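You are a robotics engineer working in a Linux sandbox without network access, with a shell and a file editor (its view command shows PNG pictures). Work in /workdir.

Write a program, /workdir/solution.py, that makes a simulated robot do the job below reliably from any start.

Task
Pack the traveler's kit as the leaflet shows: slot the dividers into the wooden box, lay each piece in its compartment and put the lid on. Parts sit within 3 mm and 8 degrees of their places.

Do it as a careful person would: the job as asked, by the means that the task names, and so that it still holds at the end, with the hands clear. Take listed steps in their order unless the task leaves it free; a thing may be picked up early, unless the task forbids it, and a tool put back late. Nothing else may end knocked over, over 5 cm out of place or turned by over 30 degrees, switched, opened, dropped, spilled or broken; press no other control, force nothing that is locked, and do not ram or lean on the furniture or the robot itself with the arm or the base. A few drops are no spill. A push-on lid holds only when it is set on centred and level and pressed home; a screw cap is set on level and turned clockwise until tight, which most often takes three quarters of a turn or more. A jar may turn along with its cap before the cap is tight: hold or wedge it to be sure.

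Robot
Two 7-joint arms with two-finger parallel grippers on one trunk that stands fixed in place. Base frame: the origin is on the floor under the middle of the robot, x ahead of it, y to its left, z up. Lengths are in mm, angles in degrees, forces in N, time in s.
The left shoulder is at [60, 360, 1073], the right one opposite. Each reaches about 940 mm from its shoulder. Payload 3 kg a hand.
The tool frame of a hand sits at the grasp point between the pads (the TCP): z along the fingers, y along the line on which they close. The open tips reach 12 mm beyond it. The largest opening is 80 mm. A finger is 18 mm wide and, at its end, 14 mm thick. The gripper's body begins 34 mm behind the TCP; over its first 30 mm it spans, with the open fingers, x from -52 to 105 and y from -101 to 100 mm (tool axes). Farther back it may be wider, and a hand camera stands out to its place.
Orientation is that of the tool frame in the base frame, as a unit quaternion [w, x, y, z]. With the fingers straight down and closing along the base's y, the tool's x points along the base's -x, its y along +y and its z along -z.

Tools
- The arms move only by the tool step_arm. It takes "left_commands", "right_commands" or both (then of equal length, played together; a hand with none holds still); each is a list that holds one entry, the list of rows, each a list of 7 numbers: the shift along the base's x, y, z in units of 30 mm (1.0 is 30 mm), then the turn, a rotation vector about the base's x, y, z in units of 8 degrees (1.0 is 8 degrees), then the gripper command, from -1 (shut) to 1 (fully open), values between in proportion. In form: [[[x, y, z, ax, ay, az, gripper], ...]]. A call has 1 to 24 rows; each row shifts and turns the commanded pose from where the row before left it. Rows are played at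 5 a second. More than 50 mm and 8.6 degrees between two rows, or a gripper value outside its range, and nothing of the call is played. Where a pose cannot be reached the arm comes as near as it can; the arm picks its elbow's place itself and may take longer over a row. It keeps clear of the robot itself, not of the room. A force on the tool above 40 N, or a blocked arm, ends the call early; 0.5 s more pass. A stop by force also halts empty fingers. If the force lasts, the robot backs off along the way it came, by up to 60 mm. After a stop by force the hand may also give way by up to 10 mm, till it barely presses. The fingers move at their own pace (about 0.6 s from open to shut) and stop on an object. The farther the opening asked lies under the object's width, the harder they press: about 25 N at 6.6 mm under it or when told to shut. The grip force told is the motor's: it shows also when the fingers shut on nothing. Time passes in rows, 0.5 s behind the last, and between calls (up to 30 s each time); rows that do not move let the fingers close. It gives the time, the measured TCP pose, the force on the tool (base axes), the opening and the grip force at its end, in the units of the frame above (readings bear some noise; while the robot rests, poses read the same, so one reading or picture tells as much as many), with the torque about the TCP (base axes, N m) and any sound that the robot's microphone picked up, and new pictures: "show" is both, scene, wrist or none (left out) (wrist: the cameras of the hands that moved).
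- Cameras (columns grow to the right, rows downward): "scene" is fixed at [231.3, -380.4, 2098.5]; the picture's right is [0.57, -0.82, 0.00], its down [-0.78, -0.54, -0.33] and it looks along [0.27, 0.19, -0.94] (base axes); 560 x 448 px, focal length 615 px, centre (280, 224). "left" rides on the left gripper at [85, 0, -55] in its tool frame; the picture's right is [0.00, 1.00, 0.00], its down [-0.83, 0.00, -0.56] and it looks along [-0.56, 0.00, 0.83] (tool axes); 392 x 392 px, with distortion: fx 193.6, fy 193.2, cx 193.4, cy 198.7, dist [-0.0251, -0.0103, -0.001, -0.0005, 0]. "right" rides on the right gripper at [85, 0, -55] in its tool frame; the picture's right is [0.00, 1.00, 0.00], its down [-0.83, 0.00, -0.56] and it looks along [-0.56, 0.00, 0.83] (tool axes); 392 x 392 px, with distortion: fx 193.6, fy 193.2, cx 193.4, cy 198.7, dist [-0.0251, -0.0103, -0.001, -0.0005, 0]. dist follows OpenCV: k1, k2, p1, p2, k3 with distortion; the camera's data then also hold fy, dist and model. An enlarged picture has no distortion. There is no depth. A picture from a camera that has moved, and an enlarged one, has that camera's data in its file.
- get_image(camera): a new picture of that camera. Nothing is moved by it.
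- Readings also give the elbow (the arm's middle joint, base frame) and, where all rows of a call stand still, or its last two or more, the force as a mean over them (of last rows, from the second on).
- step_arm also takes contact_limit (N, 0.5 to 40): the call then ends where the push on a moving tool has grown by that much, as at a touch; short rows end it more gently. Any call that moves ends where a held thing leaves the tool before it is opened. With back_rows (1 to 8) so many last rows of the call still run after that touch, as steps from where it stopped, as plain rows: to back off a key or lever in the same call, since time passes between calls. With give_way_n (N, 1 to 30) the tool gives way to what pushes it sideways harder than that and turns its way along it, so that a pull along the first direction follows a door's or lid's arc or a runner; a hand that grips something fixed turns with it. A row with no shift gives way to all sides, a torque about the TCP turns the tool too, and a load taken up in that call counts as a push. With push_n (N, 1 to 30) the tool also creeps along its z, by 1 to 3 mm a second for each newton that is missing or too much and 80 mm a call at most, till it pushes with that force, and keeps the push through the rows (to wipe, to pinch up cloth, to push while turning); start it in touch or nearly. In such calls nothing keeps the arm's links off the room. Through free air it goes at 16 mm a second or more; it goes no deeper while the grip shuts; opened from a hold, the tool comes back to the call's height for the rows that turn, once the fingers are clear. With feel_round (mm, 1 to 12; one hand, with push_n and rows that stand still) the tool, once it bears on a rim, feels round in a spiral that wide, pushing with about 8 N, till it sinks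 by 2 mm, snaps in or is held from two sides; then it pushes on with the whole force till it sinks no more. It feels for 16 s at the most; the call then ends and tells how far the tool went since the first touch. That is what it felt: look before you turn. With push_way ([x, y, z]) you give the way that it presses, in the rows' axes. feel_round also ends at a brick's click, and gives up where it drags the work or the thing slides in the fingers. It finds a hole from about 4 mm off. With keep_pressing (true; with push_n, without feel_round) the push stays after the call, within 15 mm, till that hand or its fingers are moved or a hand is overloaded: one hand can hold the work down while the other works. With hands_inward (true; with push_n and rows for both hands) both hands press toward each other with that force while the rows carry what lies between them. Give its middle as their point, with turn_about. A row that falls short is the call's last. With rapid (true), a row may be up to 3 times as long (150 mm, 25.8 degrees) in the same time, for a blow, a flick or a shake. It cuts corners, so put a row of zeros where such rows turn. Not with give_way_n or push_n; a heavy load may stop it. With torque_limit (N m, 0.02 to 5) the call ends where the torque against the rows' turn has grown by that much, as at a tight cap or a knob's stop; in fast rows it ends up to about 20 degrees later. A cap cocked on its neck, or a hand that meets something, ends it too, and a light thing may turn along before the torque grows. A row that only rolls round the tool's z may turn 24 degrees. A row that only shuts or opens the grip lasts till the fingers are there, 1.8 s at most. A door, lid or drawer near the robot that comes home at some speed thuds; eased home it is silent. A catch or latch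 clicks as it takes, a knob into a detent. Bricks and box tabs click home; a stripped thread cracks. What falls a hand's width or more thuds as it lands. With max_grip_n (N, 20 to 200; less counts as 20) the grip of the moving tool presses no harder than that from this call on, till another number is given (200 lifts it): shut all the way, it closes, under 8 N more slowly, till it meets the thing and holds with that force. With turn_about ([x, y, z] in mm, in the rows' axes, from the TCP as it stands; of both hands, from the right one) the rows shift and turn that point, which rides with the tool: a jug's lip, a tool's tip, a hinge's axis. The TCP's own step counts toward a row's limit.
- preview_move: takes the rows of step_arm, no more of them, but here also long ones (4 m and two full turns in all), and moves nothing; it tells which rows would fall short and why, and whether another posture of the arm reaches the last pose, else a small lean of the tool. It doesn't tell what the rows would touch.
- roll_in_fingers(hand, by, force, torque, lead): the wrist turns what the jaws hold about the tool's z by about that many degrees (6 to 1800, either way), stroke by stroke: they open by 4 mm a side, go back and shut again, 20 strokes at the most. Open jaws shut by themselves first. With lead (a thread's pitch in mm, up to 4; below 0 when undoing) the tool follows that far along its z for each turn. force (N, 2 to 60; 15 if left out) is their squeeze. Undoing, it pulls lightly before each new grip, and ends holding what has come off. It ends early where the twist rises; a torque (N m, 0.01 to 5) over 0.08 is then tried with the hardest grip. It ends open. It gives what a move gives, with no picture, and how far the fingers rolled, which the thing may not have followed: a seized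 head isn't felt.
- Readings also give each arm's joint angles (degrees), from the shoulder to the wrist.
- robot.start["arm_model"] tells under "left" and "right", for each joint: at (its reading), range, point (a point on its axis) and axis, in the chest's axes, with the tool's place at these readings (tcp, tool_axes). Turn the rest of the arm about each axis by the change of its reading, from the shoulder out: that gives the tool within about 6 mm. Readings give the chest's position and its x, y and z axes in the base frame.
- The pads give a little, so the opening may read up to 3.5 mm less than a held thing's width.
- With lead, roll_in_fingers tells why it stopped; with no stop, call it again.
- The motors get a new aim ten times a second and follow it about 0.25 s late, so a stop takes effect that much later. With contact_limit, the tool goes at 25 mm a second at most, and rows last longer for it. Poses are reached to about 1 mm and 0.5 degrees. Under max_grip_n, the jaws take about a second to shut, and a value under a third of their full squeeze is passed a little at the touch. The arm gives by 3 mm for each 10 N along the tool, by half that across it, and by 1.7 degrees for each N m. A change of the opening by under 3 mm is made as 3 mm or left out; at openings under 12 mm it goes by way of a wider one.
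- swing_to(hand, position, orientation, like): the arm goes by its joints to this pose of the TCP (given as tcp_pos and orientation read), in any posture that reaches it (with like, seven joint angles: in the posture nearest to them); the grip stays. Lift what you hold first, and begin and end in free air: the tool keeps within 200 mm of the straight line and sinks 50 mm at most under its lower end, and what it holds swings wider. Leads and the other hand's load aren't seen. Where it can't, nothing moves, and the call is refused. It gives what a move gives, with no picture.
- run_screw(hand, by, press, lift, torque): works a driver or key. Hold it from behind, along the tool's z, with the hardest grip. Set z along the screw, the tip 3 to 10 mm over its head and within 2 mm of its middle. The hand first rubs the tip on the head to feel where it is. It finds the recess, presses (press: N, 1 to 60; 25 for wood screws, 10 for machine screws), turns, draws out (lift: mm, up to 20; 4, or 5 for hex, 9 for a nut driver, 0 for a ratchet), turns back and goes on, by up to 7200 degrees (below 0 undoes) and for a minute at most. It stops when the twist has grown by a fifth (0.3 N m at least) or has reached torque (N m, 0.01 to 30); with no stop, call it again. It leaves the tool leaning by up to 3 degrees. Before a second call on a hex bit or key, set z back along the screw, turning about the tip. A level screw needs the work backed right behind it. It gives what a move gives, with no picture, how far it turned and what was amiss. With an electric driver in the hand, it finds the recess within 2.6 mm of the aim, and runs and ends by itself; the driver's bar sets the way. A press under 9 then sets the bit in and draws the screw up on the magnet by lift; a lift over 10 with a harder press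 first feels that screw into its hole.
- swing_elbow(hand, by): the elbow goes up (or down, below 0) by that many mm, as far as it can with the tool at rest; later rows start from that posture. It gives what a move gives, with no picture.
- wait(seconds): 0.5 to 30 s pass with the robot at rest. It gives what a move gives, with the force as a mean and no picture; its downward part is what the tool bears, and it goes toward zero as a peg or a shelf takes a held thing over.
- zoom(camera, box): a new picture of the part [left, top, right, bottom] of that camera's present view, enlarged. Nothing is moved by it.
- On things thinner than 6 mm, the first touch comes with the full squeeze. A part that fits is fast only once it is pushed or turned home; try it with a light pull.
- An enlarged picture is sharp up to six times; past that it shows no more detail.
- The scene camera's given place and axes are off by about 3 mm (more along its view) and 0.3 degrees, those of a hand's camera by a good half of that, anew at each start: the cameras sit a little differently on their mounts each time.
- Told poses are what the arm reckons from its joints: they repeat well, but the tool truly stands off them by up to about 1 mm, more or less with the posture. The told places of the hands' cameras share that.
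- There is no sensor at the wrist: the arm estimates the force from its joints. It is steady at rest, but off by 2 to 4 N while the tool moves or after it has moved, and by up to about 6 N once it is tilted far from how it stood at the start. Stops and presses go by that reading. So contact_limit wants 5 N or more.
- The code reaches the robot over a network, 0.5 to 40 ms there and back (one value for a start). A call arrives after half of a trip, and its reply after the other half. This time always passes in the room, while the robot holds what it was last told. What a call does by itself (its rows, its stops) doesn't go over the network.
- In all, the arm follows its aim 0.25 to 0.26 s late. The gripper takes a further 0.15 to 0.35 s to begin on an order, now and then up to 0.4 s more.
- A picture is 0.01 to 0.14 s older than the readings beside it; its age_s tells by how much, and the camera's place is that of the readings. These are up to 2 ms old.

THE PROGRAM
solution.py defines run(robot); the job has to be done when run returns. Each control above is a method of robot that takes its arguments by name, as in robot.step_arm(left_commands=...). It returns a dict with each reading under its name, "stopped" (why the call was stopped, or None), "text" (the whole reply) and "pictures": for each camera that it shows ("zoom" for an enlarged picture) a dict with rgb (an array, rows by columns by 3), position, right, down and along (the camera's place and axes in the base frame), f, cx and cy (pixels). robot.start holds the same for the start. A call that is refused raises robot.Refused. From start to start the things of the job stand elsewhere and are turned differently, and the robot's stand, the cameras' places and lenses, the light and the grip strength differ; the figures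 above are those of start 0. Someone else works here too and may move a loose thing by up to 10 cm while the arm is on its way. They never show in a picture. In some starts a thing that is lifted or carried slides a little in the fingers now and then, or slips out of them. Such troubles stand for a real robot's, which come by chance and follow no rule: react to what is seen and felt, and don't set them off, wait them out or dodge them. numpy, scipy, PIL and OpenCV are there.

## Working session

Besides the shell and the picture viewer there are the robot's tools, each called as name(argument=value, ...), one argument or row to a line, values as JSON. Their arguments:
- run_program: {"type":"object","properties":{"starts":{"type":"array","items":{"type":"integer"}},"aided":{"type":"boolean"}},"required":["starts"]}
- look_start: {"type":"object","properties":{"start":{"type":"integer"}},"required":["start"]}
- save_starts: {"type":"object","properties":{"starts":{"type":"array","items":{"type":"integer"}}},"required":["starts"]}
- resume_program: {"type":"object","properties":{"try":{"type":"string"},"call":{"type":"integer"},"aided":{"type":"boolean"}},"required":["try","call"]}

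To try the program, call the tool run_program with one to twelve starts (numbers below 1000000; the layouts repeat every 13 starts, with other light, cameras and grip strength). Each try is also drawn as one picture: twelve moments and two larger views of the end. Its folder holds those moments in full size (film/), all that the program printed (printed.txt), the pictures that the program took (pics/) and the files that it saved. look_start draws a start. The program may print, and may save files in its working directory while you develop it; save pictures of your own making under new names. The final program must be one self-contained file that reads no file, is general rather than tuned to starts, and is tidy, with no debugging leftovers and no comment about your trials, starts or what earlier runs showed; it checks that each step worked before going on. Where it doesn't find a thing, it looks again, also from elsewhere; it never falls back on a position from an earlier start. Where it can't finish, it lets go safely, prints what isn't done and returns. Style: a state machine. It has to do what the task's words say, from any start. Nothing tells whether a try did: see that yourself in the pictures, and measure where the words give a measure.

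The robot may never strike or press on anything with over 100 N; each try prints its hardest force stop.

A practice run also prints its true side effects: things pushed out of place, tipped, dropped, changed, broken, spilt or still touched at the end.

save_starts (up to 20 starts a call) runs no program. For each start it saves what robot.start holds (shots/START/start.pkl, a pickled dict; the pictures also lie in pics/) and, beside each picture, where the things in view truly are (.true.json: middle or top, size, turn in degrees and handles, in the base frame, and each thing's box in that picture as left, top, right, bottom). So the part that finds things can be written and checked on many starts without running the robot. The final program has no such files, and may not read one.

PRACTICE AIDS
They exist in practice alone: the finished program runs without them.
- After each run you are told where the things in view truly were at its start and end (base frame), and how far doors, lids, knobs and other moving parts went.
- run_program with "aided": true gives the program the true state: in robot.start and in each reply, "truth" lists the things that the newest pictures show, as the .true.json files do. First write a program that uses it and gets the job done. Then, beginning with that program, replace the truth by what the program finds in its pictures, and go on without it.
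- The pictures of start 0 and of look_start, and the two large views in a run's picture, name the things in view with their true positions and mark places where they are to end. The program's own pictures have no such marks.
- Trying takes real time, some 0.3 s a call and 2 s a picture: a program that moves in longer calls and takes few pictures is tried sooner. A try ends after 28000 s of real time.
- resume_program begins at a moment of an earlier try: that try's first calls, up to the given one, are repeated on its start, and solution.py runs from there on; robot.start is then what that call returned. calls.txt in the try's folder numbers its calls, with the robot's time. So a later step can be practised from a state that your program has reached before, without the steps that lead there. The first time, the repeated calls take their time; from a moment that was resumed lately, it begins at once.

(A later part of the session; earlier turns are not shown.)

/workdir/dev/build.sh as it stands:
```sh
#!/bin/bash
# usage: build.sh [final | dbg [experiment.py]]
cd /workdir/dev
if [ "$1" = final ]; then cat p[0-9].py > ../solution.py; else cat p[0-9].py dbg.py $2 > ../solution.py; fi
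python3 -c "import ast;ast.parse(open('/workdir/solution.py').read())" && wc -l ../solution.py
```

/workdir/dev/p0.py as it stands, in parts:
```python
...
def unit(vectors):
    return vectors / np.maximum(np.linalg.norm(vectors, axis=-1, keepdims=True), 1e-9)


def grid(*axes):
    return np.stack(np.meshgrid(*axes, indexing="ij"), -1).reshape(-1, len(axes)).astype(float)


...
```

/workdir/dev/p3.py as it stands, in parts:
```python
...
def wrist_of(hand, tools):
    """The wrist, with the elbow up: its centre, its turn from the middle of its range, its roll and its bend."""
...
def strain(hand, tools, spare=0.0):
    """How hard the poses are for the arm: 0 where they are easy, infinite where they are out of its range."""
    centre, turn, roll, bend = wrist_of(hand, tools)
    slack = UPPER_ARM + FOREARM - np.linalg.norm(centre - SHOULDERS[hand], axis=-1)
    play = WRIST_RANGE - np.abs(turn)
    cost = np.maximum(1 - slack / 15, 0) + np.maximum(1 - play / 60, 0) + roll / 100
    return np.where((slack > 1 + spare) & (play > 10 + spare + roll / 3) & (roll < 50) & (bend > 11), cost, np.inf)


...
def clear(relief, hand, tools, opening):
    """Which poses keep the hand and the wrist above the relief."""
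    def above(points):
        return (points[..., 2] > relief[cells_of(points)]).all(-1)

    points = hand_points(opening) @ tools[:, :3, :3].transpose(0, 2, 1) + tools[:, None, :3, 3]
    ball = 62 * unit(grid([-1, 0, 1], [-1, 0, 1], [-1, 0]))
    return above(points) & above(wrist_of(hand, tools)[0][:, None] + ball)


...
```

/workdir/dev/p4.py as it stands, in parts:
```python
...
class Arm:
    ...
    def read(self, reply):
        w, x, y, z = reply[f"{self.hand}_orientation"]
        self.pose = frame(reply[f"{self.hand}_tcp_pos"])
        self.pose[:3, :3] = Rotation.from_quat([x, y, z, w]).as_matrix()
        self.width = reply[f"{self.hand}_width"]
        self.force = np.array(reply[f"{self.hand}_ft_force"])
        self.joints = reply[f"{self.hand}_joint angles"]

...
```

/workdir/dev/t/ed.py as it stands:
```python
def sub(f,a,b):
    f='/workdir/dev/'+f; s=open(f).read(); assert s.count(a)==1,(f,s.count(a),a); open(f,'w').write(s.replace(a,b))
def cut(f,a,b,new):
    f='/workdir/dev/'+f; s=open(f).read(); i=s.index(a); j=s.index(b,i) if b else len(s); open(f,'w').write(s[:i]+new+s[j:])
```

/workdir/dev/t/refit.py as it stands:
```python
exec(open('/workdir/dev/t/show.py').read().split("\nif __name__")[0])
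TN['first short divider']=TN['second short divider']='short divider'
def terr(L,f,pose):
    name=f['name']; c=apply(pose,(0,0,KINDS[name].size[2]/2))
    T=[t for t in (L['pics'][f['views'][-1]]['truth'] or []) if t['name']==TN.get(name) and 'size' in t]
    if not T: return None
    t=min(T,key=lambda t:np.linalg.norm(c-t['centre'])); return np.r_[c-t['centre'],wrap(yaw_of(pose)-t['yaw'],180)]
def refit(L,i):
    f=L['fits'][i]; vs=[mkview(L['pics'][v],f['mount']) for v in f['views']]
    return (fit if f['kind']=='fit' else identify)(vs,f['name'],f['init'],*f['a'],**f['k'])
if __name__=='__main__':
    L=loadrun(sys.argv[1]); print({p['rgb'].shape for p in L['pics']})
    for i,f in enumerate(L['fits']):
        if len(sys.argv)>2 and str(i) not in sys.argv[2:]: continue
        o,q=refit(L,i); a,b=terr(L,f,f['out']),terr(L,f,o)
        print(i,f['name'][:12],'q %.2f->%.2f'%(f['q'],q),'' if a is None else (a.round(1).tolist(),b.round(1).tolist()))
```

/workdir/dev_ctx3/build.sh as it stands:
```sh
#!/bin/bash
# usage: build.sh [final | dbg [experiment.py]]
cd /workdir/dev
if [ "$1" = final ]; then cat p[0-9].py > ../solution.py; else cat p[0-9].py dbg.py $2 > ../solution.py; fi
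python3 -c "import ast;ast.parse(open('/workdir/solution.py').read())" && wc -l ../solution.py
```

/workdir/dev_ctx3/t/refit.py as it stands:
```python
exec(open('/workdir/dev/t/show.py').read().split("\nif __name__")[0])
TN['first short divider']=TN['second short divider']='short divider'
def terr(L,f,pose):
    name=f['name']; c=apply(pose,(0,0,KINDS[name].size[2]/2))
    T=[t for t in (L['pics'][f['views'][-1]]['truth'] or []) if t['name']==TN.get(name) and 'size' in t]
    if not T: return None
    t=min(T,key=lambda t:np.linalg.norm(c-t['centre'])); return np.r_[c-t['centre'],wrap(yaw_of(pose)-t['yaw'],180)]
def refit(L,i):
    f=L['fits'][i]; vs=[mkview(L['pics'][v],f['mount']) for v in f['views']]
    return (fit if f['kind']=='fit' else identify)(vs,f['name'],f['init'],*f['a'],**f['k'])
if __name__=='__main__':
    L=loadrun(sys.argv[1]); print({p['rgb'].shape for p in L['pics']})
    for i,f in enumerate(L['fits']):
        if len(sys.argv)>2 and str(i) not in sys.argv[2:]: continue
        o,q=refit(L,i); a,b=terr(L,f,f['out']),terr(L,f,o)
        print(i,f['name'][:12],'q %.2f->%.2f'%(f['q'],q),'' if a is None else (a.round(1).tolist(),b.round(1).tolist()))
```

```bash
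cd /workdir && grep -n -E "#21[1-6] |#27[3-6] " runs/019_start6/log.txt | cut -c1-420; cat dev/t/pv.py | head -30
```

```text
281: 318.7 #211 step_ r n8 [809.5, -356.7, 831.4] yaw 164.0 lean 42.0 w 38.5 F [0.9, 0.1, 0.3] q [22, 51, -28, 102, -25, -9, -127, -287]   
282: 319.5 #212 swing r n0 [809.8, -356.3, 831.4] yaw 164.0 lean 42.0 w 38.5 F [0.4, 0.7, 0.1] q [22, 51, -28, 102, -25, -9, -127, -287]   
283: 320.4 #213 step_ r n2 [809.8, -355.2, 830.8] yaw 176.3 lean 42.0 w 38.5 F [0.4, 1.8, 1.2] q [9, 49, -16, 100, -36, -13, -135, -337]   
284: 322.1 #214 step_ r n5 [835.2, -432.3, 832.3] yaw 176.1 lean 42.0 w 38.5 F [-0.9, 0.5, -0.3] q [-10, 52, -1, 92, -43, -8, -142, -414]  stopped in row 5 (right hand): the arm was blocked (forearm on something outside); the commanded pose is now the measured one 
288: 323.3 #215 step_ r n3 [834.3, -432.6, 830.7] yaw 176.1 lean 41.9 w 38.5 F [-1.1, 0.7, 0.0] q [-10, 52, -2, 92, -43, -8, -141, -414]   
289: 324.0 #216 step_ r n1 [834.3, -432.6, 830.7] yaw 176.1 lean 41.9 w 38.5 F [-1.1, 0.7, -0.2] q [-10, 52, -2, 92, -43, -8, -141, -414]   
366: 425.6 #273 step_ r n3 [833.3, -419.6, 831.1] yaw 176.5 lean 42.1 w 38.5 F [0.2, 0.7, 0.8] q [-7, 52, -4, 92, -43, -9, -140, -403]   
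367: 426.3 #274 step_ r n1 [833.2, -419.6, 831.1] yaw 176.5 lean 42.1 w 38.5 F [0.2, 0.6, 0.9] q [-7, 52, -4, 92, -43, -9, -140, -403]   
369: 427.6 #275 step_ r n4 [810.2, -356.3, 831.3] yaw 176.5 lean 42.1 w 38.5 F [-0.6, 0.8, 0.3] q [9, 49, -17, 100, -39, -13, -132, -338]   
370: 428.5 #276 step_ r n2 [809.4, -356.4, 830.9] yaw 164.0 lean 42.1 w 38.5 F [-1.2, 0.0, -0.7] q [22, 51, -29, 101, -29, -9, -123, -288]   
exec(open('/workdir/dev/t/plan.py').read().split("\nif __name__")[0])
def pic(w,tools=(),lab=''):
    sc=0.9; im=np.full((440,760,3),255,np.uint8)
    P=lambda p:(int((240-p[1])*sc),int((1010-p[0])*sc))
    for r in (797,850): cv2.circle(im,P((60,-360)),int(r*sc),(200,200,255),1)
    for b in w.borders.values(): cv2.line(im,P(apply(b,(0,-600,0))),P(apply(b,(0,600,0))),(150,150,150))
    for n,p in w.poses.items():
        cv2.polylines(im,[np.array([P(q) for q in footprint(n,p)])],True,(0,0,0),1)
        if 'rest' not in n and 'div' not in n: cv2.putText(im,n[:4],P(p[:3,3]+[-4,14,0]),0,.4,(0,120,0))
    for t,o in tools:
        for q in apply(t,hand_points(o)):
            if q[2]<800: cv2.circle(im,P(q),1,(255,0,0) if q[2]<770 else (255,180,180),-1)
    cv2.putText(im,lab,(5,25),0,.8,(0,0,0),2); return im
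```

```bash
cd /workdir && python3 - <<'E'
exec(open('/workdir/dev/t/ed.py').read())
sub('p3.py',"""    cost = np.maximum(1 - slack / 15, 0) + np.maximum(1 - play / 60, 0) + roll / 100
    return np.where((slack > 1 + spare) & (play > 10 + spare + roll / 3) & (roll < 50) & (bend > 11), cost, np.inf)""",
"""    cost = np.maximum(1 - slack / 15, 0) + np.maximum(1 - play / 60, 0) + np.maximum(1 - bend / 15, 0) + roll / 100
    return np.where((slack > 1 + spare) & (play > 10 + spare + roll / 3) & (roll < 50), cost, np.inf)""")
sub('p3.py',"""    ball = 62 * unit(grid([-1, 0, 1], [-1, 0, 1], [-1, 0]))
    return above(points) & above(wrist_of(hand, tools)[0][:, None] + ball)""",
"""    centre, _, _, bend = wrist_of(hand, tools)
    radii = np.where(bend[:, None] < 11, (62, 170, 62), 62)  # a straight wrist may roll far out to the side
    return above(points) & above(centre[:, None] + radii[:, None] * unit(grid([-1, 0, 1], [-1, 0, 1], [-1, 0])))""")
E
cat > dev/t/planall.sh <<'E'
#!/bin/bash
cd /workdir
(OMP_NUM_THREADS=1 timeout 550 python3 dev/t/plan.py 0 1 2 3 4 5 6 > /tmp/pa.txt 2>&1 & OMP_NUM_THREADS=1 timeout 550 python3 dev/t/plan.py 7 8 9 10 11 12 > /tmp/pb.txt 2>&1; wait; cat /tmp/pa.txt /tmp/pb.txt | sed -E 's/(long d|first |second) yaw[0-9]+\/t0\/c0.[0-9]; //g' | cut -c1-330)
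E
chmod +x dev/t/planall.sh; dev/t/planall.sh
```

```text
0 True 7s slide [-32.  20.] 0; stage stamp  yaw45/t0/c0.3 tw0 ->[ 630. -300.]; stage manila yaw-50/t9/c1.7 tw0 ->[ 660. -450.]; lid yaw171/t16/c1.9
1 True 16s slide [-40. -40.] 35; stage bee ti yaw1/t18/c2.0 tw0 ->[ 740. -440.]; NOSTAGE teal tape; pull teal t yaw191/t40/c5.5 ->[868. -68.]; stage teal t yaw192/t27/c4.4 tw0 ->[ 830. -460.]; lid yaw105/t34/c3.9
2 True 5s stage bee ti yaw-29/t0/c0.0 tw0 ->[ 720. -410.]; slide [-80.   0.] 0; stage tree t yaw-72/t0/c0.0 tw0 ->[ 700. -440.]; lid yaw168/t22/c2.7
3 True 6s slide [-24. -10.] 5; stage bee ti yaw180/t21/c5.0 tw0 ->[ 720. -330.]; NOSTAGE teal tape; pull teal t yaw-16/t25/c3.0 ->[ 871. -408.]; stage teal t yaw-5/t9/c0.8 tw0 ->[ 720. -330.]; stage manila yaw4/t9/c1.1 tw0 ->[ 840. -340.]; lid yaw161/t22/c2.7
4 True 3s stage bee ti yaw-4/t15/c1.6 tw0 ->[ 710. -500.]; stage stamp  yaw-96/t0/c0.9 tw0 ->[ 640. -540.]; stage pink t yaw136/t6/c0.6 tw0 ->[ 820. -540.]; lid yaw216/t28/c4.0
5 True 1s stage bee ti yaw9/t15/c1.3 tw0 ->[ 840. -340.]; stage stamp  yaw-50/t12/c3.7 tw-24 ->[ 830. -460.]; lid yaw170/t22/c2.9
6 True 6s slide [-32.   0.] 10; stage bee ti yaw-8/t12/c1.0 tw0 ->[ 840. -440.]; stage red ta yaw195/t36/c7.8 tw0 ->[ 800. -350.]; lid yaw173/t16/c1.9
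7 True 5s slide [-8.  0.] 15; stage teal t yaw7/t12/c1.0 tw0 ->[ 840. -310.]; stage red ta yaw166/t39/c6.1 tw0 ->[ 840. -380.]; lid yaw157/t22/c3.6
8 True 6s slide [-48.  10.] -5; stage bee ti yaw-62/t0/c0.1 tw0 ->[ 710. -460.]; stage stamp  yaw14/t0/c0.3 tw0 ->[620.  -0.]; stage manila yaw169/t33/c7.6 tw36 ->[ 780. -380.]; stage red ta yaw-7/t6/c0.5 tw0 ->[ 840. -440.]; lid yaw156/t22/c3.5
9 True 3s slide [-32.  20.] 20; stage bee ti yaw179/t27/c5.0 tw0 ->[ 840. -400.]; NOSTAGE manila tags; pull manila yaw-61/t25/c2.7 ->[ 836. -407.]; lid yaw159/t16/c2.2
10 True 5s stage stamp  yaw97/t0/c0.0 tw0 ->[ 800. -450.]; slide [-112.   10.] 0; stage bee ti yaw-10/t21/c2.3 tw0 ->[ 770. -520.]; lid yaw171/t16/c1.8
11 True 4s slide [-40.  10.] 45; long d yaw91/t6/c1.4; stage tree t yaw-60/t0/c0.1 tw0 ->[ 780. -460.]; stage manila yaw5/t15/c1.4 tw0 ->[ 830. -450.]; stage key yaw90/t0/c0.1 tw0 ->[ 640. -330.]; lid yaw164/t22/c3.2
12 True 5s slide [-32.  20.] 0; stage bee ti yaw4/t18/c1.5 tw0 ->[ 840. -310.]; stage red ta yaw184/t30/c5.0 tw0 ->[ 840. -310.]; lid yaw173/t16/c1.8
```

```bash
cd /workdir && dev/build.sh dbg
```

```text
1886 ../solution.py
```

run_program(
  starts=[0,2,5,6,7,10,11,12],
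  aided=true,
)

```text
start 0: the program ran to its end; ended at 669 s after 518 calls; force stops 0; side effects: none; picture: runs/020_start0/film.png
truly, at the start (base frame, mm): keepsake box middle [772.0, -143.0, 760.0], turned -89.0 degrees; long divider middle [668.0, 153.0, 755.0], turned -99.0 degrees; short divider middle [601.0, 164.0, 755.0], turned -99.0 degrees; short divider middle [634.0, 158.0, 755.0], turned -99.0 degrees; bee seal tin middle [771.0, -343.0, 748.0], turned 51.0 degrees; tree seal tin middle [694.0, -400.0, 748.0], turned 107.0 degrees; teal washi tape middle [836.0, -382.0, 747.0], turned -91.0 degrees; postage stamp box middle [629.0, -236.0, 748.0], turned -45.0 degrees; pink ticket bundle middle [592.0, -390.0, 748.0], turned 144.0 degrees; manila tag bundle middle [644.0, -482.0, 747.0], turned 40.0 degrees; red washi tape middle [806.0, -471.0, 747.0], turned -8.0 degrees; little brass key middle [615.0, -28.0, 753.0], turned -84.0 degrees; keepsake box lid middle [825.0, 128.0, 756.0], turned -89.0 degrees; divider rest middle [634.0, 158.0, 746.0], turned -99.0 degrees; key rest middle [613.0, -27.0, 745.0], turned -84.0 degrees; teal box left front ear middle [607.0, 387.0, 741.0], turned to -0.0 degrees (shut 90.0, open 0.0)
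truly, at the end (base frame, mm): keepsake box middle [741.0, -126.0, 760.0], turned -89.0 degrees; long divider middle [741.0, -127.0, 756.0], turned -89.0 degrees; short divider middle [740.0, -82.0, 756.0], turned -179.0 degrees; short divider middle [741.0, -151.0, 756.0], turned -179.0 degrees; bee seal tin middle [773.0, -46.0, 753.0], turned -89.0 degrees; tree seal tin middle [704.0, -50.0, 753.0], turned -90.0 degrees; teal washi tape middle [775.0, -117.0, 752.0], turned -179.0 degrees; postage stamp box middle [706.0, -117.0, 753.0], turned -89.0 degrees; red washi tape middle [776.0, -117.0, 767.0], turned -172.0 degrees; little brass key middle [708.0, -198.0, 762.0], turned -88.0 degrees; keepsake box lid middle [741.0, -127.0, 790.0], turned -89.0 degrees; teal box left front ear middle [607.0, 387.0, 741.0], turned to -0.0 degrees (shut 90.0, open 0.0); teal box left side middle [606.0, 489.0, 741.0], turned to 0.0 degrees (shut 90.0, open 0.0); teal box left back ear middle [607.0, 590.0, 741.0], turned to 0.0 degrees (shut 90.0, open 0.0); teal box front wall middle [735.0, 387.0, 741.0], turned to -0.0 degrees (shut 90.0, open 0.0); teal box middle [735.0, 489.0, 741.0], turned 0.0 degrees
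truly, parts that move: teal box left front ear turns from 90 (shut) to 0 (open) degrees: -0 at the start, -0 to -0 on the way, -0 at the end; teal box left side turns from 90 (shut) to 0 (open) degrees: 0 at the start, 0 to 0 on the way, 0 at the end; teal box left back ear turns from 90 (shut) to 0 (open) degrees: 0 at the start, 0 to 0 on the way, 0 at the end; teal box inner wall turns from 90 (shut) to 0 (open) degrees: -0 at the start, -0 to -0 on the way, -0 at the end; teal box wall top turns from 90 (shut) to 0 (open) degrees: -0 at the start, -0 to -0 on the way, -0 at the end; teal box front wall turns from 90 (shut) to 0 (open) degrees: -0 at the start, -0 to -0 on the way, -0 at the end
225 Setback: the fingers found no bee tin.
285 bee  [-2.7 -2.5] 1
pics 118 cpu 33

start 2: the program ran to its end; ended at 643 s after 515 calls; force stops 0; side effects: none; picture: runs/020_start2/film.png
truly, at the start (base frame, mm): keepsake box middle [824.0, -139.0, 760.0], turned -89.0 degrees; long divider middle [657.0, 49.0, 755.0], turned -89.0 degrees; short divider middle [589.0, 48.0, 755.0], turned -89.0 degrees; short divider middle [623.0, 49.0, 755.0], turned -89.0 degrees; bee seal tin middle [709.0, -136.0, 748.0], turned -69.0 degrees; tree seal tin middle [594.0, -492.0, 748.0], turned -32.0 degrees; teal washi tape middle [810.0, -453.0, 747.0], turned 35.0 degrees; postage stamp box middle [596.0, -247.0, 748.0], turned 171.0 degrees; pink ticket bundle middle [643.0, -368.0, 748.0], turned -115.0 degrees; manila tag bundle middle [781.0, -342.0, 747.0], turned -58.0 degrees; red washi tape middle [852.0, -318.0, 747.0], turned -6.0 degrees; little brass key middle [587.0, -153.0, 753.0], turned -98.0 degrees; keepsake box lid middle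 [786.0, 132.0, 756.0], turned -102.0 degrees; key rest middle [586.0, -152.0, 745.0], turned -98.0 degrees; divider rest middle [623.0, 49.0, 746.0], turned -89.0 degrees
truly, at the end (base frame, mm): keepsake box middle [746.0, -138.0, 760.0], turned -89.0 degrees; long divider middle [745.0, -138.0, 756.0], turned -89.0 degrees; short divider middle [745.0, -93.0, 756.0], turned -179.0 degrees; short divider middle [746.0, -162.0, 756.0], turned -179.0 degrees; bee seal tin middle [778.0, -58.0, 753.0], turned -89.0 degrees; tree seal tin middle [709.0, -58.0, 753.0], turned -88.0 degrees; teal washi tape middle [780.0, -126.0, 752.0], turned -56.0 degrees; postage stamp box middle [711.0, -127.0, 753.0], turned -89.0 degrees; pink ticket bundle middle [782.0, -207.0, 753.0], turned -89.0 degrees; manila tag bundle middle [713.0, -208.0, 752.0], turned -88.0 degrees; red washi tape middle [781.0, -126.0, 767.0], turned -93.0 degrees; little brass key middle [714.0, -209.0, 762.0], turned -89.0 degrees; keepsake box lid middle [746.0, -138.0, 790.0], turned -89.0 degrees; key rest middle [586.0, -152.0, 745.0], turned -98.0 degrees; teal box left front ear middle [607.0, 387.0, 741.0], turned to -0.0 degrees (shut 90.0, open 0.0); teal box left side middle [606.0, 489.0, 741.0], turned to 0.0 degrees (shut 90.0, open 0.0)
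truly, parts that move: teal box left front ear turns from 90 (shut) to 0 (open) degrees: -0 at the start, -0 to -0 on the way, -0 at the end; teal box left side turns from 90 (shut) to 0 (open) degrees: 0 at the start, 0 to 0 on the way, 0 at the end; teal box left back ear turns from 90 (shut) to 0 (open) degrees: 0 at the start, 0 to 0 on the way, 0 at the end; teal box inner wall turns from 90 (shut) to 0 (open) degrees: -0 at the start, -0 to -0 on the way, -0 at the end; teal box wall top turns from 90 (shut) to 0 (open) degrees: -0 at the start, -0 to -0 on the way, -0 at the end
261 bee  [ 6.5 -3.5] -1
341 tree [-1.4  2.2] -3
pics 117 cpu 27

start 5: the program ran to its end; ended at 809 s after 635 calls; force stops 0; side effects: none; picture: runs/020_start5/film.png
truly, at the start (base frame, mm): keepsake box middle [750.0, -150.0, 760.0], turned -93.0 degrees; long divider middle [688.0, 114.0, 755.0], turned -78.0 degrees; short divider middle [621.0, 100.0, 755.0], turned -78.0 degrees; short divider middle [654.0, 107.0, 755.0], turned -78.0 degrees; bee seal tin middle [882.0, -303.0, 748.0], turned -91.0 degrees; tree seal tin middle [715.0, -486.0, 748.0], turned -117.0 degrees; teal washi tape middle [647.0, -407.0, 747.0], turned -81.0 degrees; postage stamp box middle [867.0, -479.0, 748.0], turned 154.0 degrees; pink ticket bundle middle [629.0, -330.0, 748.0], turned 179.0 degrees; manila tag bundle middle [741.0, -406.0, 747.0], turned 152.0 degrees; red washi tape middle [727.0, -328.0, 747.0], turned 53.0 degrees; little brass key middle [593.0, -64.0, 753.0], turned -63.0 degrees; keepsake box lid middle [820.0, 151.0, 756.0], turned -90.0 degrees; teal box left back ear middle [607.0, 590.0, 741.0], turned to 0.0 degrees (shut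 90.0, open 0.0); teal box left side middle [606.0, 489.0, 741.0], turned to 0.0 degrees (shut 90.0, open 0.0); teal box left lid wing middle [616.0, 693.0, 741.0], turned to 0.0 degrees (shut 90.0, open 0.0)
truly, at the end (base frame, mm): keepsake box middle [752.0, -150.0, 760.0], turned -92.0 degrees; long divider middle [751.0, -150.0, 756.0], turned -92.0 degrees; short divider middle [753.0, -105.0, 756.0], turned 177.0 degrees; short divider middle [750.0, -174.0, 756.0], turned 178.0 degrees; keepsake box lid middle [752.0, -150.0, 790.0], turned -92.0 degrees; teal box left front ear middle [607.0, 387.0, 741.0], turned to -0.0 degrees (shut 90.0, open 0.0); teal box left side middle [606.0, 489.0, 741.0], turned to 0.0 degrees (shut 90.0, open 0.0); teal box left back ear middle [607.0, 590.0, 741.0], turned to 0.0 degrees (shut 90.0, open 0.0); key rest middle [591.0, -63.0, 745.0], turned -63.0 degrees; teal box front wall middle [735.0, 387.0, 741.0], turned to -0.0 degrees (shut 90.0, open 0.0); teal box middle [735.0, 489.0, 741.0], turned 0.0 degrees; teal box wall top middle [735.0, 357.0, 741.0], turned to -0.0 degrees (shut 90.0, open 0.0); teal box inner wall middle [735.0, 327.0, 741.0], turned to -0.0 degrees (shut 90.0, open 0.0); teal box left lid wing middle [616.0, 693.0, 741.0], turned to 0.0 degrees (shut 90.0, open 0.0)
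truly, parts that move: teal box left back ear turns from 90 (shut) to 0 (open) degrees: 0 at the start, 0 to 0 on the way, 0 at the end; teal box left side turns from 90 (shut) to 0 (open) degrees: 0 at the start, 0 to 0 on the way, 0 at the end; teal box left lid wing turns from 90 (shut) to 0 (open) degrees: 0 at the start, 0 to 0 on the way, 0 at the end; teal box left front ear turns from 90 (shut) to 0 (open) degrees: -0 at the start, -0 to -0 on the way, -0 at the end; teal box inner wall turns from 90 (shut) to 0 (open) degrees: -0 at the start, -0 to -0 on the way, -0 at the end; teal box wall top turns from 90 (shut) to 0 (open) degrees: -0 at the start, -0 to -0 on the way, -0 at the end; teal box front wall turns from 90 (shut) to 0 (open) degrees: -0 at the start, -0 to -0 on the way, -0 at the end
265 bee  [ 4.6 -4.3] -8
279 bee  [ 2.1 -0.9] -5
402 Setback: the stamp box is not where it was.
434 Setback: the stamp box is not where it was.
501 Setback: the stamp box is not where it was.
608 Setback: the right arm was stopped: stopped in row 1 (right hand): the held thing left the tool; the commanded
pics 139 cpu 46

start 6: the program ran to its end; ended at 916 s after 656 calls; force stops 3, the hardest at 40 N; side effects: none; picture: runs/020_start6/film.png
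truly, at the start (base frame, mm): keepsake box middle [779.0, -116.0, 760.0], turned -89.0 degrees; long divider middle [649.0, 148.0, 755.0], turned -95.0 degrees; short divider middle [581.0, 153.0, 755.0], turned -95.0 degrees; short divider middle [615.0, 150.0, 755.0], turned -95.0 degrees; bee seal tin middle [877.0, -448.0, 748.0], turned -18.0 degrees; tree seal tin middle [652.0, -458.0, 748.0], turned 31.0 degrees; teal washi tape middle [839.0, -312.0, 747.0], turned 142.0 degrees; postage stamp box middle [589.0, -70.0, 748.0], turned 90.0 degrees; pink ticket bundle middle [564.0, -194.0, 748.0], turned -109.0 degrees; manila tag bundle middle [763.0, -392.0, 747.0], turned 30.0 degrees; red washi tape middle [911.0, -113.0, 747.0], turned 125.0 degrees; little brass key middle [643.0, -159.0, 753.0], turned -80.0 degrees; keepsake box lid middle [805.0, 152.0, 756.0], turned -77.0 degrees; divider rest middle [615.0, 150.0, 746.0], turned -95.0 degrees; key rest middle [641.0, -158.0, 745.0], turned -80.0 degrees; teal box inner wall middle [735.0, 327.0, 741.0], turned to -0.0 degrees (shut 90.0, open 0.0)
truly, at the end (base frame, mm): keepsake box middle [751.0, -138.0, 760.0], turned -80.0 degrees; long divider middle [751.0, -138.0, 756.0], turned -80.0 degrees; short divider middle [744.0, -94.0, 756.0], turned 10.0 degrees; short divider middle [755.0, -162.0, 756.0], turned -170.0 degrees; bee seal tin middle [770.0, -54.0, 753.0], turned -81.0 degrees; teal washi tape middle [783.0, -122.0, 752.0], turned -148.0 degrees; postage stamp box middle [716.0, -134.0, 753.0], turned -81.0 degrees; pink ticket bundle middle [797.0, -200.0, 753.0], turned -81.0 degrees; manila tag bundle middle [729.0, -212.0, 752.0], turned -81.0 degrees; red washi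 tape middle [784.0, -122.0, 767.0], turned -171.0 degrees; little brass key middle [731.0, -214.0, 762.0], turned -81.0 degrees; keepsake box lid middle [752.0, -138.0, 790.0], turned -80.0 degrees; teal box left front ear middle [607.0, 387.0, 741.0], turned to -0.0 degrees (shut 90.0, open 0.0); teal box left side middle [606.0, 489.0, 741.0], turned to 0.0 degrees (shut 90.0, open 0.0); key rest middle [641.0, -158.0, 745.0], turned -80.0 degrees; teal box left back ear middle [607.0, 590.0, 741.0], turned to 0.0 degrees (shut 90.0, open 0.0)
truly, parts that move: teal box inner wall turns from 90 (shut) to 0 (open) degrees: -0 at the start, -0 to -0 on the way, -0 at the end; teal box left front ear turns from 90 (shut) to 0 (open) degrees: -0 at the start, -0 to -0 on the way, -0 at the end; teal box left side turns from 90 (shut) to 0 (open) degrees: 0 at the start, 0 to 0 on the way, 0 at the end; teal box wall top turns from 90 (shut) to 0 (open) degrees: -0 at the start, -0 to -0 on the way, -0 at the end; teal box left back ear turns from 90 (shut) to 0 (open) degrees: 0 at the start, 0 to 0 on the way, 0 at the end
414 Setback: the bee tin is not where it was.
740 Setback: the right arm was stopped: stopped in row 6 (right hand): the force on the tool passed its limit at 4
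pics 134 cpu 73

start 7: the program ran to its end; ended at 722 s after 554 calls; force stops 0; side effects: none; picture: runs/020_start7/film.png
truly, at the start (base frame, mm): keepsake box middle [782.0, -127.0, 760.0], turned -89.0 degrees; long divider middle [643.0, 134.0, 755.0], turned -95.0 degrees; short divider middle [575.0, 140.0, 755.0], turned -95.0 degrees; short divider middle [609.0, 137.0, 755.0], turned -95.0 degrees; bee seal tin middle [587.0, -448.0, 748.0], turned 6.0 degrees; tree seal tin middle [695.0, -289.0, 748.0], turned 170.0 degrees; teal washi tape middle [873.0, -305.0, 747.0], turned 47.0 degrees; postage stamp box middle [664.0, -152.0, 748.0], turned 18.0 degrees; pink ticket bundle middle [615.0, -364.0, 748.0], turned 23.0 degrees; manila tag bundle middle [720.0, -385.0, 747.0], turned -167.0 degrees; red washi tape middle [933.0, -458.0, 747.0], turned -34.0 degrees; little brass key middle [598.0, -66.0, 753.0], turned -65.0 degrees; keepsake box lid middle [792.0, 138.0, 756.0], turned -83.0 degrees; divider rest middle [609.0, 137.0, 746.0], turned -95.0 degrees; teal box inner wall middle [735.0, 327.0, 741.0], turned to -0.0 degrees (shut 90.0, open 0.0); teal box wall top middle [735.0, 357.0, 741.0], turned to -0.0 degrees (shut 90.0, open 0.0)
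truly, at the end (base frame, mm): keepsake box middle [771.0, -126.0, 760.0], turned -74.0 degrees; long divider middle [770.0, -126.0, 756.0], turned -74.0 degrees; short divider middle [758.0, -83.0, 756.0], turned -164.0 degrees; short divider middle [778.0, -149.0, 756.0], turned -164.0 degrees; bee seal tin middle [780.0, -39.0, 753.0], turned -73.0 degrees; tree seal tin middle [715.0, -60.0, 753.0], turned -74.0 degrees; teal washi tape middle [801.0, -105.0, 752.0], turned 120.0 degrees; postage stamp box middle [734.0, -125.0, 753.0], turned -73.0 degrees; pink ticket bundle middle [822.0, -182.0, 753.0], turned -74.0 degrees; manila tag bundle middle [757.0, -203.0, 752.0], turned -73.0 degrees; red washi tape middle [799.0, -106.0, 767.0], turned -133.0 degrees; little brass key middle [598.0, -66.0, 753.0], turned -65.0 degrees; keepsake box lid middle [792.0, 138.0, 756.0], turned -83.0 degrees; teal box left front ear middle [607.0, 387.0, 741.0], turned to -0.0 degrees (shut 90.0, open 0.0); teal box left side middle [606.0, 489.0, 741.0], turned to 0.0 degrees (shut 90.0, open 0.0); key rest middle [597.0, -65.0, 745.0], turned -65.0 degrees
truly, parts that move: teal box inner wall turns from 90 (shut) to 0 (open) degrees: -0 at the start, -0 to -0 on the way, -0 at the end; teal box wall top turns from 90 (shut) to 0 (open) degrees: -0 at the start, -0 to -0 on the way, -0 at the end; teal box left front ear turns from 90 (shut) to 0 (open) degrees: -0 at the start, -0 to -0 on the way, -0 at the end; teal box left side turns from 90 (shut) to 0 (open) degrees: 0 at the start, 0 to 0 on the way, 0 at the end; teal box front wall turns from 90 (shut) to 0 (open) degrees: -0 at the start, -0 to -0 on the way, -0 at the end
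296 Setback: the fingers found no teal tape.
372 teal [-1.8 -1.6] 0
444 Setback: the right arm was stopped: stopped in row 3 (right hand): the held thing left the tool; the commanded
582 Setback: the right arm was stopped: stopped in row 8 (right hand): the arm was blocked (forearm on something o
584 Setback: the right arm was stopped: stopped in row 2 (right hand): the arm was blocked; the commanded pose is 
640 red  [-1.1 -2. ] 0
641 Setback: no way to the red tape was found.
672 Setback: the red tape was not found.
712 Setback: the red tape was not found.
Not done: red tape, key, lid
pics 118 cpu 57

start 10: the program ran to its end; ended at 718 s after 563 calls; force stops 0; side effects: none; picture: runs/020_start10/film.png
truly, at the start (base frame, mm): keepsake box middle [822.0, -175.0, 760.0], turned -94.0 degrees; long divider middle [681.0, 100.0, 755.0], turned -98.0 degrees; short divider middle [613.0, 109.0, 755.0], turned -98.0 degrees; short divider middle [647.0, 104.0, 755.0], turned -98.0 degrees; bee seal tin middle [896.0, -469.0, 748.0], turned 110.0 degrees; tree seal tin middle [586.0, -432.0, 748.0], turned -15.0 degrees; teal washi tape middle [693.0, -348.0, 747.0], turned 130.0 degrees; postage stamp box middle [684.0, -201.0, 748.0], turned -83.0 degrees; pink ticket bundle middle [707.0, -427.0, 748.0], turned 46.0 degrees; manila tag bundle middle [858.0, -379.0, 747.0], turned 159.0 degrees; red washi tape middle [698.0, -513.0, 747.0], turned 148.0 degrees; little brass key middle [594.0, -101.0, 753.0], turned -77.0 degrees; keepsake box lid middle [826.0, 84.0, 756.0], turned -89.0 degrees; key rest middle [593.0, -100.0, 745.0], turned -77.0 degrees; divider rest middle [647.0, 104.0, 746.0], turned -98.0 degrees; teal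 box left front ear middle [607.0, 337.0, 741.0], turned to -0.0 degrees (shut 90.0, open 0.0)
truly, at the end (base frame, mm): keepsake box middle [710.0, -161.0, 760.0], turned -94.0 degrees; long divider middle [710.0, -161.0, 756.0], turned -94.0 degrees; short divider middle [714.0, -117.0, 756.0], turned 176.0 degrees; short divider middle [708.0, -185.0, 756.0], turned 176.0 degrees; bee seal tin middle [751.0, -85.0, 753.0], turned -94.0 degrees; tree seal tin middle [681.0, -80.0, 753.0], turned -94.0 degrees; teal washi tape middle [746.0, -152.0, 752.0], turned -175.0 degrees; postage stamp box middle [677.0, -148.0, 753.0], turned -95.0 degrees; pink ticket bundle middle [740.0, -231.0, 753.0], turned -95.0 degrees; manila tag bundle middle [671.0, -226.0, 752.0], turned -95.0 degrees; red washi tape middle [745.0, -152.0, 767.0], turned -22.0 degrees; little brass key middle [670.0, -229.0, 762.0], turned -94.0 degrees; keepsake box lid middle [711.0, -161.0, 790.0], turned -94.0 degrees; teal box left side middle [606.0, 439.0, 741.0], turned to 0.0 degrees (shut 90.0, open 0.0); teal box left front ear middle [607.0, 337.0, 741.0], turned to -0.0 degrees (shut 90.0, open 0.0); teal box left back ear middle [607.0, 540.0, 741.0], turned to 0.0 degrees (shut 90.0, open 0.0)
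truly, parts that move: teal box left front ear turns from 90 (shut) to 0 (open) degrees: -0 at the start, -0 to -0 on the way, -0 at the end; teal box left side turns from 90 (shut) to 0 (open) degrees: 0 at the start, 0 to 0 on the way, 0 at the end; teal box left back ear turns from 90 (shut) to 0 (open) degrees: 0 at the start, 0 to 0 on the way, 0 at the end; teal box inner wall turns from 90 (shut) to 0 (open) degrees: -0 at the start, -0 to -0 on the way, -0 at the end; teal box wall top turns from 90 (shut) to 0 (open) degrees: -0 at the start, -0 to -0 on the way, -0 at the end; teal box front wall turns from 90 (shut) to 0 (open) degrees: -0 at the start, -0 to -0 on the way, -0 at the end
360 tree [-0.9 -2.7] 0
640 Setback: the fingers met something on their way down to the lid.
pics 123 cpu 31

start 11: the program ran to its end; ended at 761 s after 586 calls; force stops 0; side effects: none; picture: runs/020_start11/film.png
truly, at the start (base frame, mm): keepsake box middle [800.0, -153.0, 760.0], turned 43.0 degrees; long divider middle [637.0, 121.0, 755.0], turned -89.0 degrees; short divider middle [569.0, 120.0, 755.0], turned -89.0 degrees; short divider middle [603.0, 120.0, 755.0], turned -89.0 degrees; bee seal tin middle [570.0, -193.0, 748.0], turned -122.0 degrees; tree seal tin middle [805.0, -473.0, 748.0], turned 10.0 degrees; teal washi tape middle [684.0, -462.0, 747.0], turned -25.0 degrees; postage stamp box middle [651.0, -357.0, 748.0], turned 68.0 degrees; pink ticket bundle middle [609.0, -70.0, 748.0], turned 13.0 degrees; manila tag bundle middle [883.0, -423.0, 747.0], turned 5.0 degrees; red washi tape middle [842.0, -347.0, 747.0], turned -36.0 degrees; little brass key middle [631.0, -161.0, 753.0], turned -90.0 degrees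; keepsake box lid middle [810.0, 127.0, 756.0], turned -96.0 degrees; divider rest middle [603.0, 120.0, 746.0], turned -89.0 degrees; teal box left front ear middle [607.0, 387.0, 741.0], turned to -0.0 degrees (shut 90.0, open 0.0); key rest middle [630.0, -160.0, 745.0], turned -90.0 degrees
truly, at the end (base frame, mm): keepsake box middle [713.0, -214.0, 760.0], turned 96.0 degrees; long divider middle [713.0, -215.0, 756.0], turned 96.0 degrees; short divider middle [718.0, -259.0, 756.0], turned -174.0 degrees; short divider middle [710.0, -190.0, 756.0], turned -174.0 degrees; bee seal tin middle [687.0, -294.0, 753.0], turned 96.0 degrees; tree seal tin middle [755.0, -287.0, 753.0], turned 95.0 degrees; teal washi tape middle [680.0, -224.0, 752.0], turned 175.0 degrees; postage stamp box middle [748.0, -219.0, 753.0], turned 96.0 degrees; pink ticket bundle middle [672.0, -147.0, 753.0], turned 96.0 degrees; manila tag bundle middle [740.0, -139.0, 752.0], turned 96.0 degrees; red washi tape middle [680.0, -225.0, 767.0], turned 61.0 degrees; little brass key middle [741.0, -136.0, 762.0], turned 95.0 degrees; keepsake box lid middle [713.0, -215.0, 790.0], turned -84.0 degrees; key rest middle [615.0, -172.0, 745.0], turned -84.0 degrees; teal box left front ear middle [607.0, 387.0, 741.0], turned to -0.0 degrees (shut 90.0, open 0.0); teal box left side middle [606.0, 489.0, 741.0], turned to 0.0 degrees (shut 90.0, open 0.0)
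truly, parts that move: teal box left front ear turns from 90 (shut) to 0 (open) degrees: -0 at the start, -0 to -0 on the way, -0 at the end; teal box left side turns from 90 (shut) to 0 (open) degrees: 0 at the start, 0 to 0 on the way, 0 at the end; teal box left back ear turns from 90 (shut) to 0 (open) degrees: 0 at the start, 0 to 0 on the way, 0 at the end; teal box inner wall turns from 90 (shut) to 0 (open) degrees: -0 at the start, -0 to -0 on the way, -0 at the end; teal box wall top turns from 90 (shut) to 0 (open) degrees: -0 at the start, -0 to -0 on the way, -0 at the end
646 Setback: the lid is not seen in the fingers.
pics 123 cpu 33

start 12: the program ran to its end; ended at 753 s after 581 calls; force stops 0; side effects: none; picture: runs/020_start12/film.png
truly, at the start (base frame, mm): keepsake box middle [775.0, -137.0, 760.0], turned -86.0 degrees; long divider middle [689.0, 146.0, 755.0], turned -77.0 degrees; short divider middle [623.0, 131.0, 755.0], turned -77.0 degrees; short divider middle [656.0, 139.0, 755.0], turned -77.0 degrees; bee seal tin middle [892.0, -321.0, 748.0], turned 44.0 degrees; tree seal tin middle [646.0, -256.0, 748.0], turned -50.0 degrees; teal washi tape middle [608.0, -353.0, 747.0], turned 137.0 degrees; postage stamp box middle [620.0, -162.0, 748.0], turned -90.0 degrees; pink ticket bundle middle [692.0, -425.0, 748.0], turned 68.0 degrees; manila tag bundle middle [794.0, -384.0, 747.0], turned -18.0 degrees; red washi tape middle [908.0, -162.0, 747.0], turned -176.0 degrees; little brass key middle [610.0, -80.0, 753.0], turned -112.0 degrees; keepsake box lid middle [825.0, 146.0, 756.0], turned -87.0 degrees; divider rest middle [656.0, 139.0, 746.0], turned -77.0 degrees; teal box inner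 wall middle [735.0, 327.0, 741.0], turned to -0.0 degrees (shut 90.0, open 0.0); teal box left front ear middle [607.0, 387.0, 741.0], turned to -0.0 degrees (shut 90.0, open 0.0)
truly, at the end (base frame, mm): keepsake box middle [750.0, -116.0, 760.0], turned -87.0 degrees; long divider middle [750.0, -116.0, 756.0], turned -87.0 degrees; short divider middle [748.0, -71.0, 756.0], turned -177.0 degrees; short divider middle [752.0, -139.0, 756.0], turned -177.0 degrees; bee seal tin middle [782.0, -35.0, 753.0], turned -86.0 degrees; tree seal tin middle [712.0, -37.0, 753.0], turned -88.0 degrees; postage stamp box middle [716.0, -106.0, 753.0], turned -88.0 degrees; manila tag bundle middle [719.0, -186.0, 752.0], turned -87.0 degrees; red washi tape middle [784.0, -104.0, 767.0], turned -115.0 degrees; little brass key middle [720.0, -188.0, 762.0], turned -87.0 degrees; keepsake box lid middle [751.0, -116.0, 790.0], turned -88.0 degrees; teal box left front ear middle [607.0, 387.0, 741.0], turned to -0.0 degrees (shut 90.0, open 0.0); teal box left side middle [606.0, 489.0, 741.0], turned to 0.0 degrees (shut 90.0, open 0.0); teal box left back ear middle [607.0, 590.0, 741.0], turned to 0.0 degrees (shut 90.0, open 0.0); key rest middle [610.0, -79.0, 745.0], turned -112.0 degrees; teal box front wall middle [735.0, 387.0, 741.0], turned to -0.0 degrees (shut 90.0, open 0.0)
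truly, parts that move: teal box inner wall turns from 90 (shut) to 0 (open) degrees: -0 at the start, -0 to -0 on the way, -0 at the end; teal box left front ear turns from 90 (shut) to 0 (open) degrees: -0 at the start, -0 to -0 on the way, -0 at the end; teal box left side turns from 90 (shut) to 0 (open) degrees: 0 at the start, 0 to 0 on the way, 0 at the end; teal box left back ear turns from 90 (shut) to 0 (open) degrees: 0 at the start, 0 to 0 on the way, 0 at the end; teal box wall top turns from 90 (shut) to 0 (open) degrees: -0 at the start, -0 to -0 on the way, -0 at the end; teal box front wall turns from 90 (shut) to 0 (open) degrees: -0 at the start, -0 to -0 on the way, -0 at the end
304 tree [-2.3  2.6] -1
428 Setback: the manila tags is not where it was.
451 Setback: the manila tags is not where it was.
476 Setback: the manila tags is not where it was.
500 Setback: the manila tags is not where it was.
pics 133 cpu 45
```

```bash
cd /workdir && cat dev/t/ev.py; python3 dev/t/ev.py 020; cat dev/t/lg.sh; ls runs/020_start0
```

```text
# ev.py RUNPREFIX : first and last measured offsets, and the true ones (aided runs)
exec(open('/workdir/dev/t/refit.py').read().split("\nif __name__")[0])
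import re
for d in sorted(glob.glob(f'/workdir/runs/{sys.argv[1]}*')):
    L=pickle.load(open(d+'/log.pkl','rb')); txt=open(d+'/log.txt').read()
    out=[]
    boxes=[f for f in L['fits'] if f['name']=='box' and f['q']>.55]
    for n in PIECES:
        offs=re.findall(r'([\d.]+)\s+off '+n+r' \[\s*(\S+)\s+(\S+)\s+\S+\s*\] (\S+)',txt)
        if not offs: continue
        s=n[:4]+' '+'>'.join('%.1f,%.1f'%(float(o[1]),float(o[2])) for o in ([offs[0],offs[-1]] if len(offs)>1 else offs))
        t1=float(offs[-1][0]); P=[p for p in L['pics'] if abs(p['t']-t1)<.06 and p['truth']]
        if P:
            T={t['name']:t for p in P for t in p['truth'] if 'size' in t}
            b=[f for f in boxes if abs(L['pics'][f['views'][0]]['t']-t1)<.06]
            if TN[n] in T and 'keepsake box' in T and b:
                B=frame((*T['keepsake box']['centre'][:2],740),yaw_of(b[-1]['out']))
                o=apply(inverse(B@PLACES[n]),T[TN[n]]['centre'])
                s+=' T%.1f,%.1f'%(o[0],o[1])+('' if 'tape' in n else '/%d'%wrap(T[TN[n]]['yaw']-yaw_of(B)))
        out.append(s)
    print(d[-10:],' | '.join(out))
020_start0 bee  -2.7,-2.5>-0.6,-0.3 T0.3,-0.6/0 | tree 1.5,-0.4>1.7,-0.3 T1.6,-0.6/0 | teal 1.1,-0.1 T1.3,-0.3 | stam 0.7,-0.2>1.0,-0.3 T0.6,-1.3/0 | pink 1.1,0.2>1.4,-0.1 T1.8,-0.2/0 | mani 1.5,0.4>1.4,0.4 T1.2,-0.2/0 | red  1.4,0.5>1.4,0.8 T1.4,0.7 | key 0.2,-0.2 T1.7,-0.3/0
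20_start10 bee  -0.4,1.0>0.2,0.4 T0.6,0.6/0 | tree -0.9,-2.7>0.4,-0.7 T1.0,-0.6/0 | teal -1.5,-0.3 T-2.0,-0.3 | stam -0.3,0.4>-0.5,0.3 T0.1,0.6/0 | pink -1.1,0.2>-1.2,0.2 T-1.6,0.9/0 | mani -1.3,0.5>-1.1,0.6 T-1.2,0.7/0 | red  -1.3,-0.2>-1.1,-0.3 T-1.2,-0.3 | key 0.0,-0.7 T1.4,-0.1/0
20_start11 bee  -0.8,-0.4>0.0,-0.2 T0.0,0.5/0 | tree -0.3,0.1>-0.2,0.2 T1.0,0.4/-1 | teal 0.8,-0.3 T1.0,0.4 | stam 0.2,0.1>-0.0,0.3 T1.0,0.4/0 | pink 0.0,-0.4>-0.4,-0.2 T0.5,-0.5/0 | mani 0.4,-0.0>1.6,0.2 T1.5,0.5/0 | red  -0.5,-0.4>-0.6,-0.5 T0.1,0.4 | key 0.5,-1.0 T1.9,0.4/0
20_start12 bee  0.6,0.6>0.6,0.5 T1.0,0.2/1 | tree -2.3,2.6>-0.5,0.7 T-0.2,0.2/0 | teal -0.1,0.9 T0.1,1.0 | stam -0.1,0.5>-0.0,0.6 T-0.1,1.0/0 | pink 0.6,-0.1>0.5,-0.2 T0.6,0.4/0 | mani 0.1,0.6>-0.1,0.8 T0.5,0.2/0 | red  0.9,0.1>0.7,0.5 T1.1,-0.0 | key 0.2,0.2 T2.0,1.1/0
020_start2 bee  6.5,-3.5>0.2,0.0 T1.3,-0.6/0 | tree -1.4,2.2>-1.5,-0.4 T-1.3,-0.6/0 | teal -0.6,0.3 T-0.8,-0.3 | stam -1.4,0.4>-1.0,0.7 T-1.3,-0.2/0 | pink 0.7,0.1>0.6,-0.2 T0.8,-0.1/0 | mani 0.1,0.8>0.1,0.8 T0.2,-0.1/0 | red  -0.0,0.9>-0.0,0.8 T0.3,-0.3 | key -0.2,0.7 T0.7,0.8/0
020_start5 bee  4.6,-4.3>0.1,1.2 T0.8,1.0/-3 | tree -0.6,0.0>-0.6,0.1 T-1.1,0.0/-1 | teal -0.6,1.1 T-1.1,1.0 | stam 1.3,0.8>1.2,0.7 T0.9,0.1/0 | pink 0.2,-0.3>0.6,-0.3 T0.6,-0.5/0 | mani 0.7,0.5>0.6,0.5 T0.5,0.4/0 | red  -0.0,0.9>-0.2,0.9 T-0.0,1.1 | key 0.2,1.0 T1.0,1.4/0
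020_start6 bee  -0.2,-1.3>-0.5,-1.7 T-0.2,-2.0/0 | tree 0.9,1.5>0.8,0.8 T0.9,1.0/0 | teal -0.0,-0.4 T-0.1,-0.3 | stam 1.6,0.4>1.5,0.3 T0.8,0.6/0 | pink 0.1,-0.2>0.1,-0.2 T-0.3,0.7/0 | mani 0.0,0.5>-0.1,0.7 T0.4,0.6/0 | red  0.5,0.5>0.5,0.2 T0.1,0.7 | key 0.9,1.0 T2.2,2.3/0
020_start7 bee  -1.4,0.1 T-0.2,-0.6/0 | tree 0.8,0.9 T0.6,0.4/0 | teal -1.8,-1.6>-0.7,0.6 T-0.9,1.2 | stam -0.6,0.1 T-0.7,0.3/0 | pink -1.5,-0.6 T-1.8,-1.2/0 | mani 0.6,0.3 T0.9,-0.6/0 | red  -1.1,-2.0 T-0.8,-2.0
#!/bin/bash
# lg.sh RUN t0 t1 [q] : log lines within the times
f=$(ls -d /workdir/runs/$1* | head -1)/log.txt
awk -v a=$2 -v b=$3 '$1+0>=a && $1+0<=b' $f | sed -e 's/step_ //; s/ \+/ /g; s/\[ /[/g; s/{.contact_limit.: \([0-9]*\)}/cl\1/; s/stopped in row/STOP/' | if [ "$4" = q ]; then sed 's/ F \[[^]]*\]//'; elif [ "$4" = v ]; then grep -v '#'; else sed 's/ q \[[^]]*\]//'; fi | cut -c1-${W:-150}
calls.txt
film
film.png
log.pkl
log.txt
pics
printed.txt
solution.py
```

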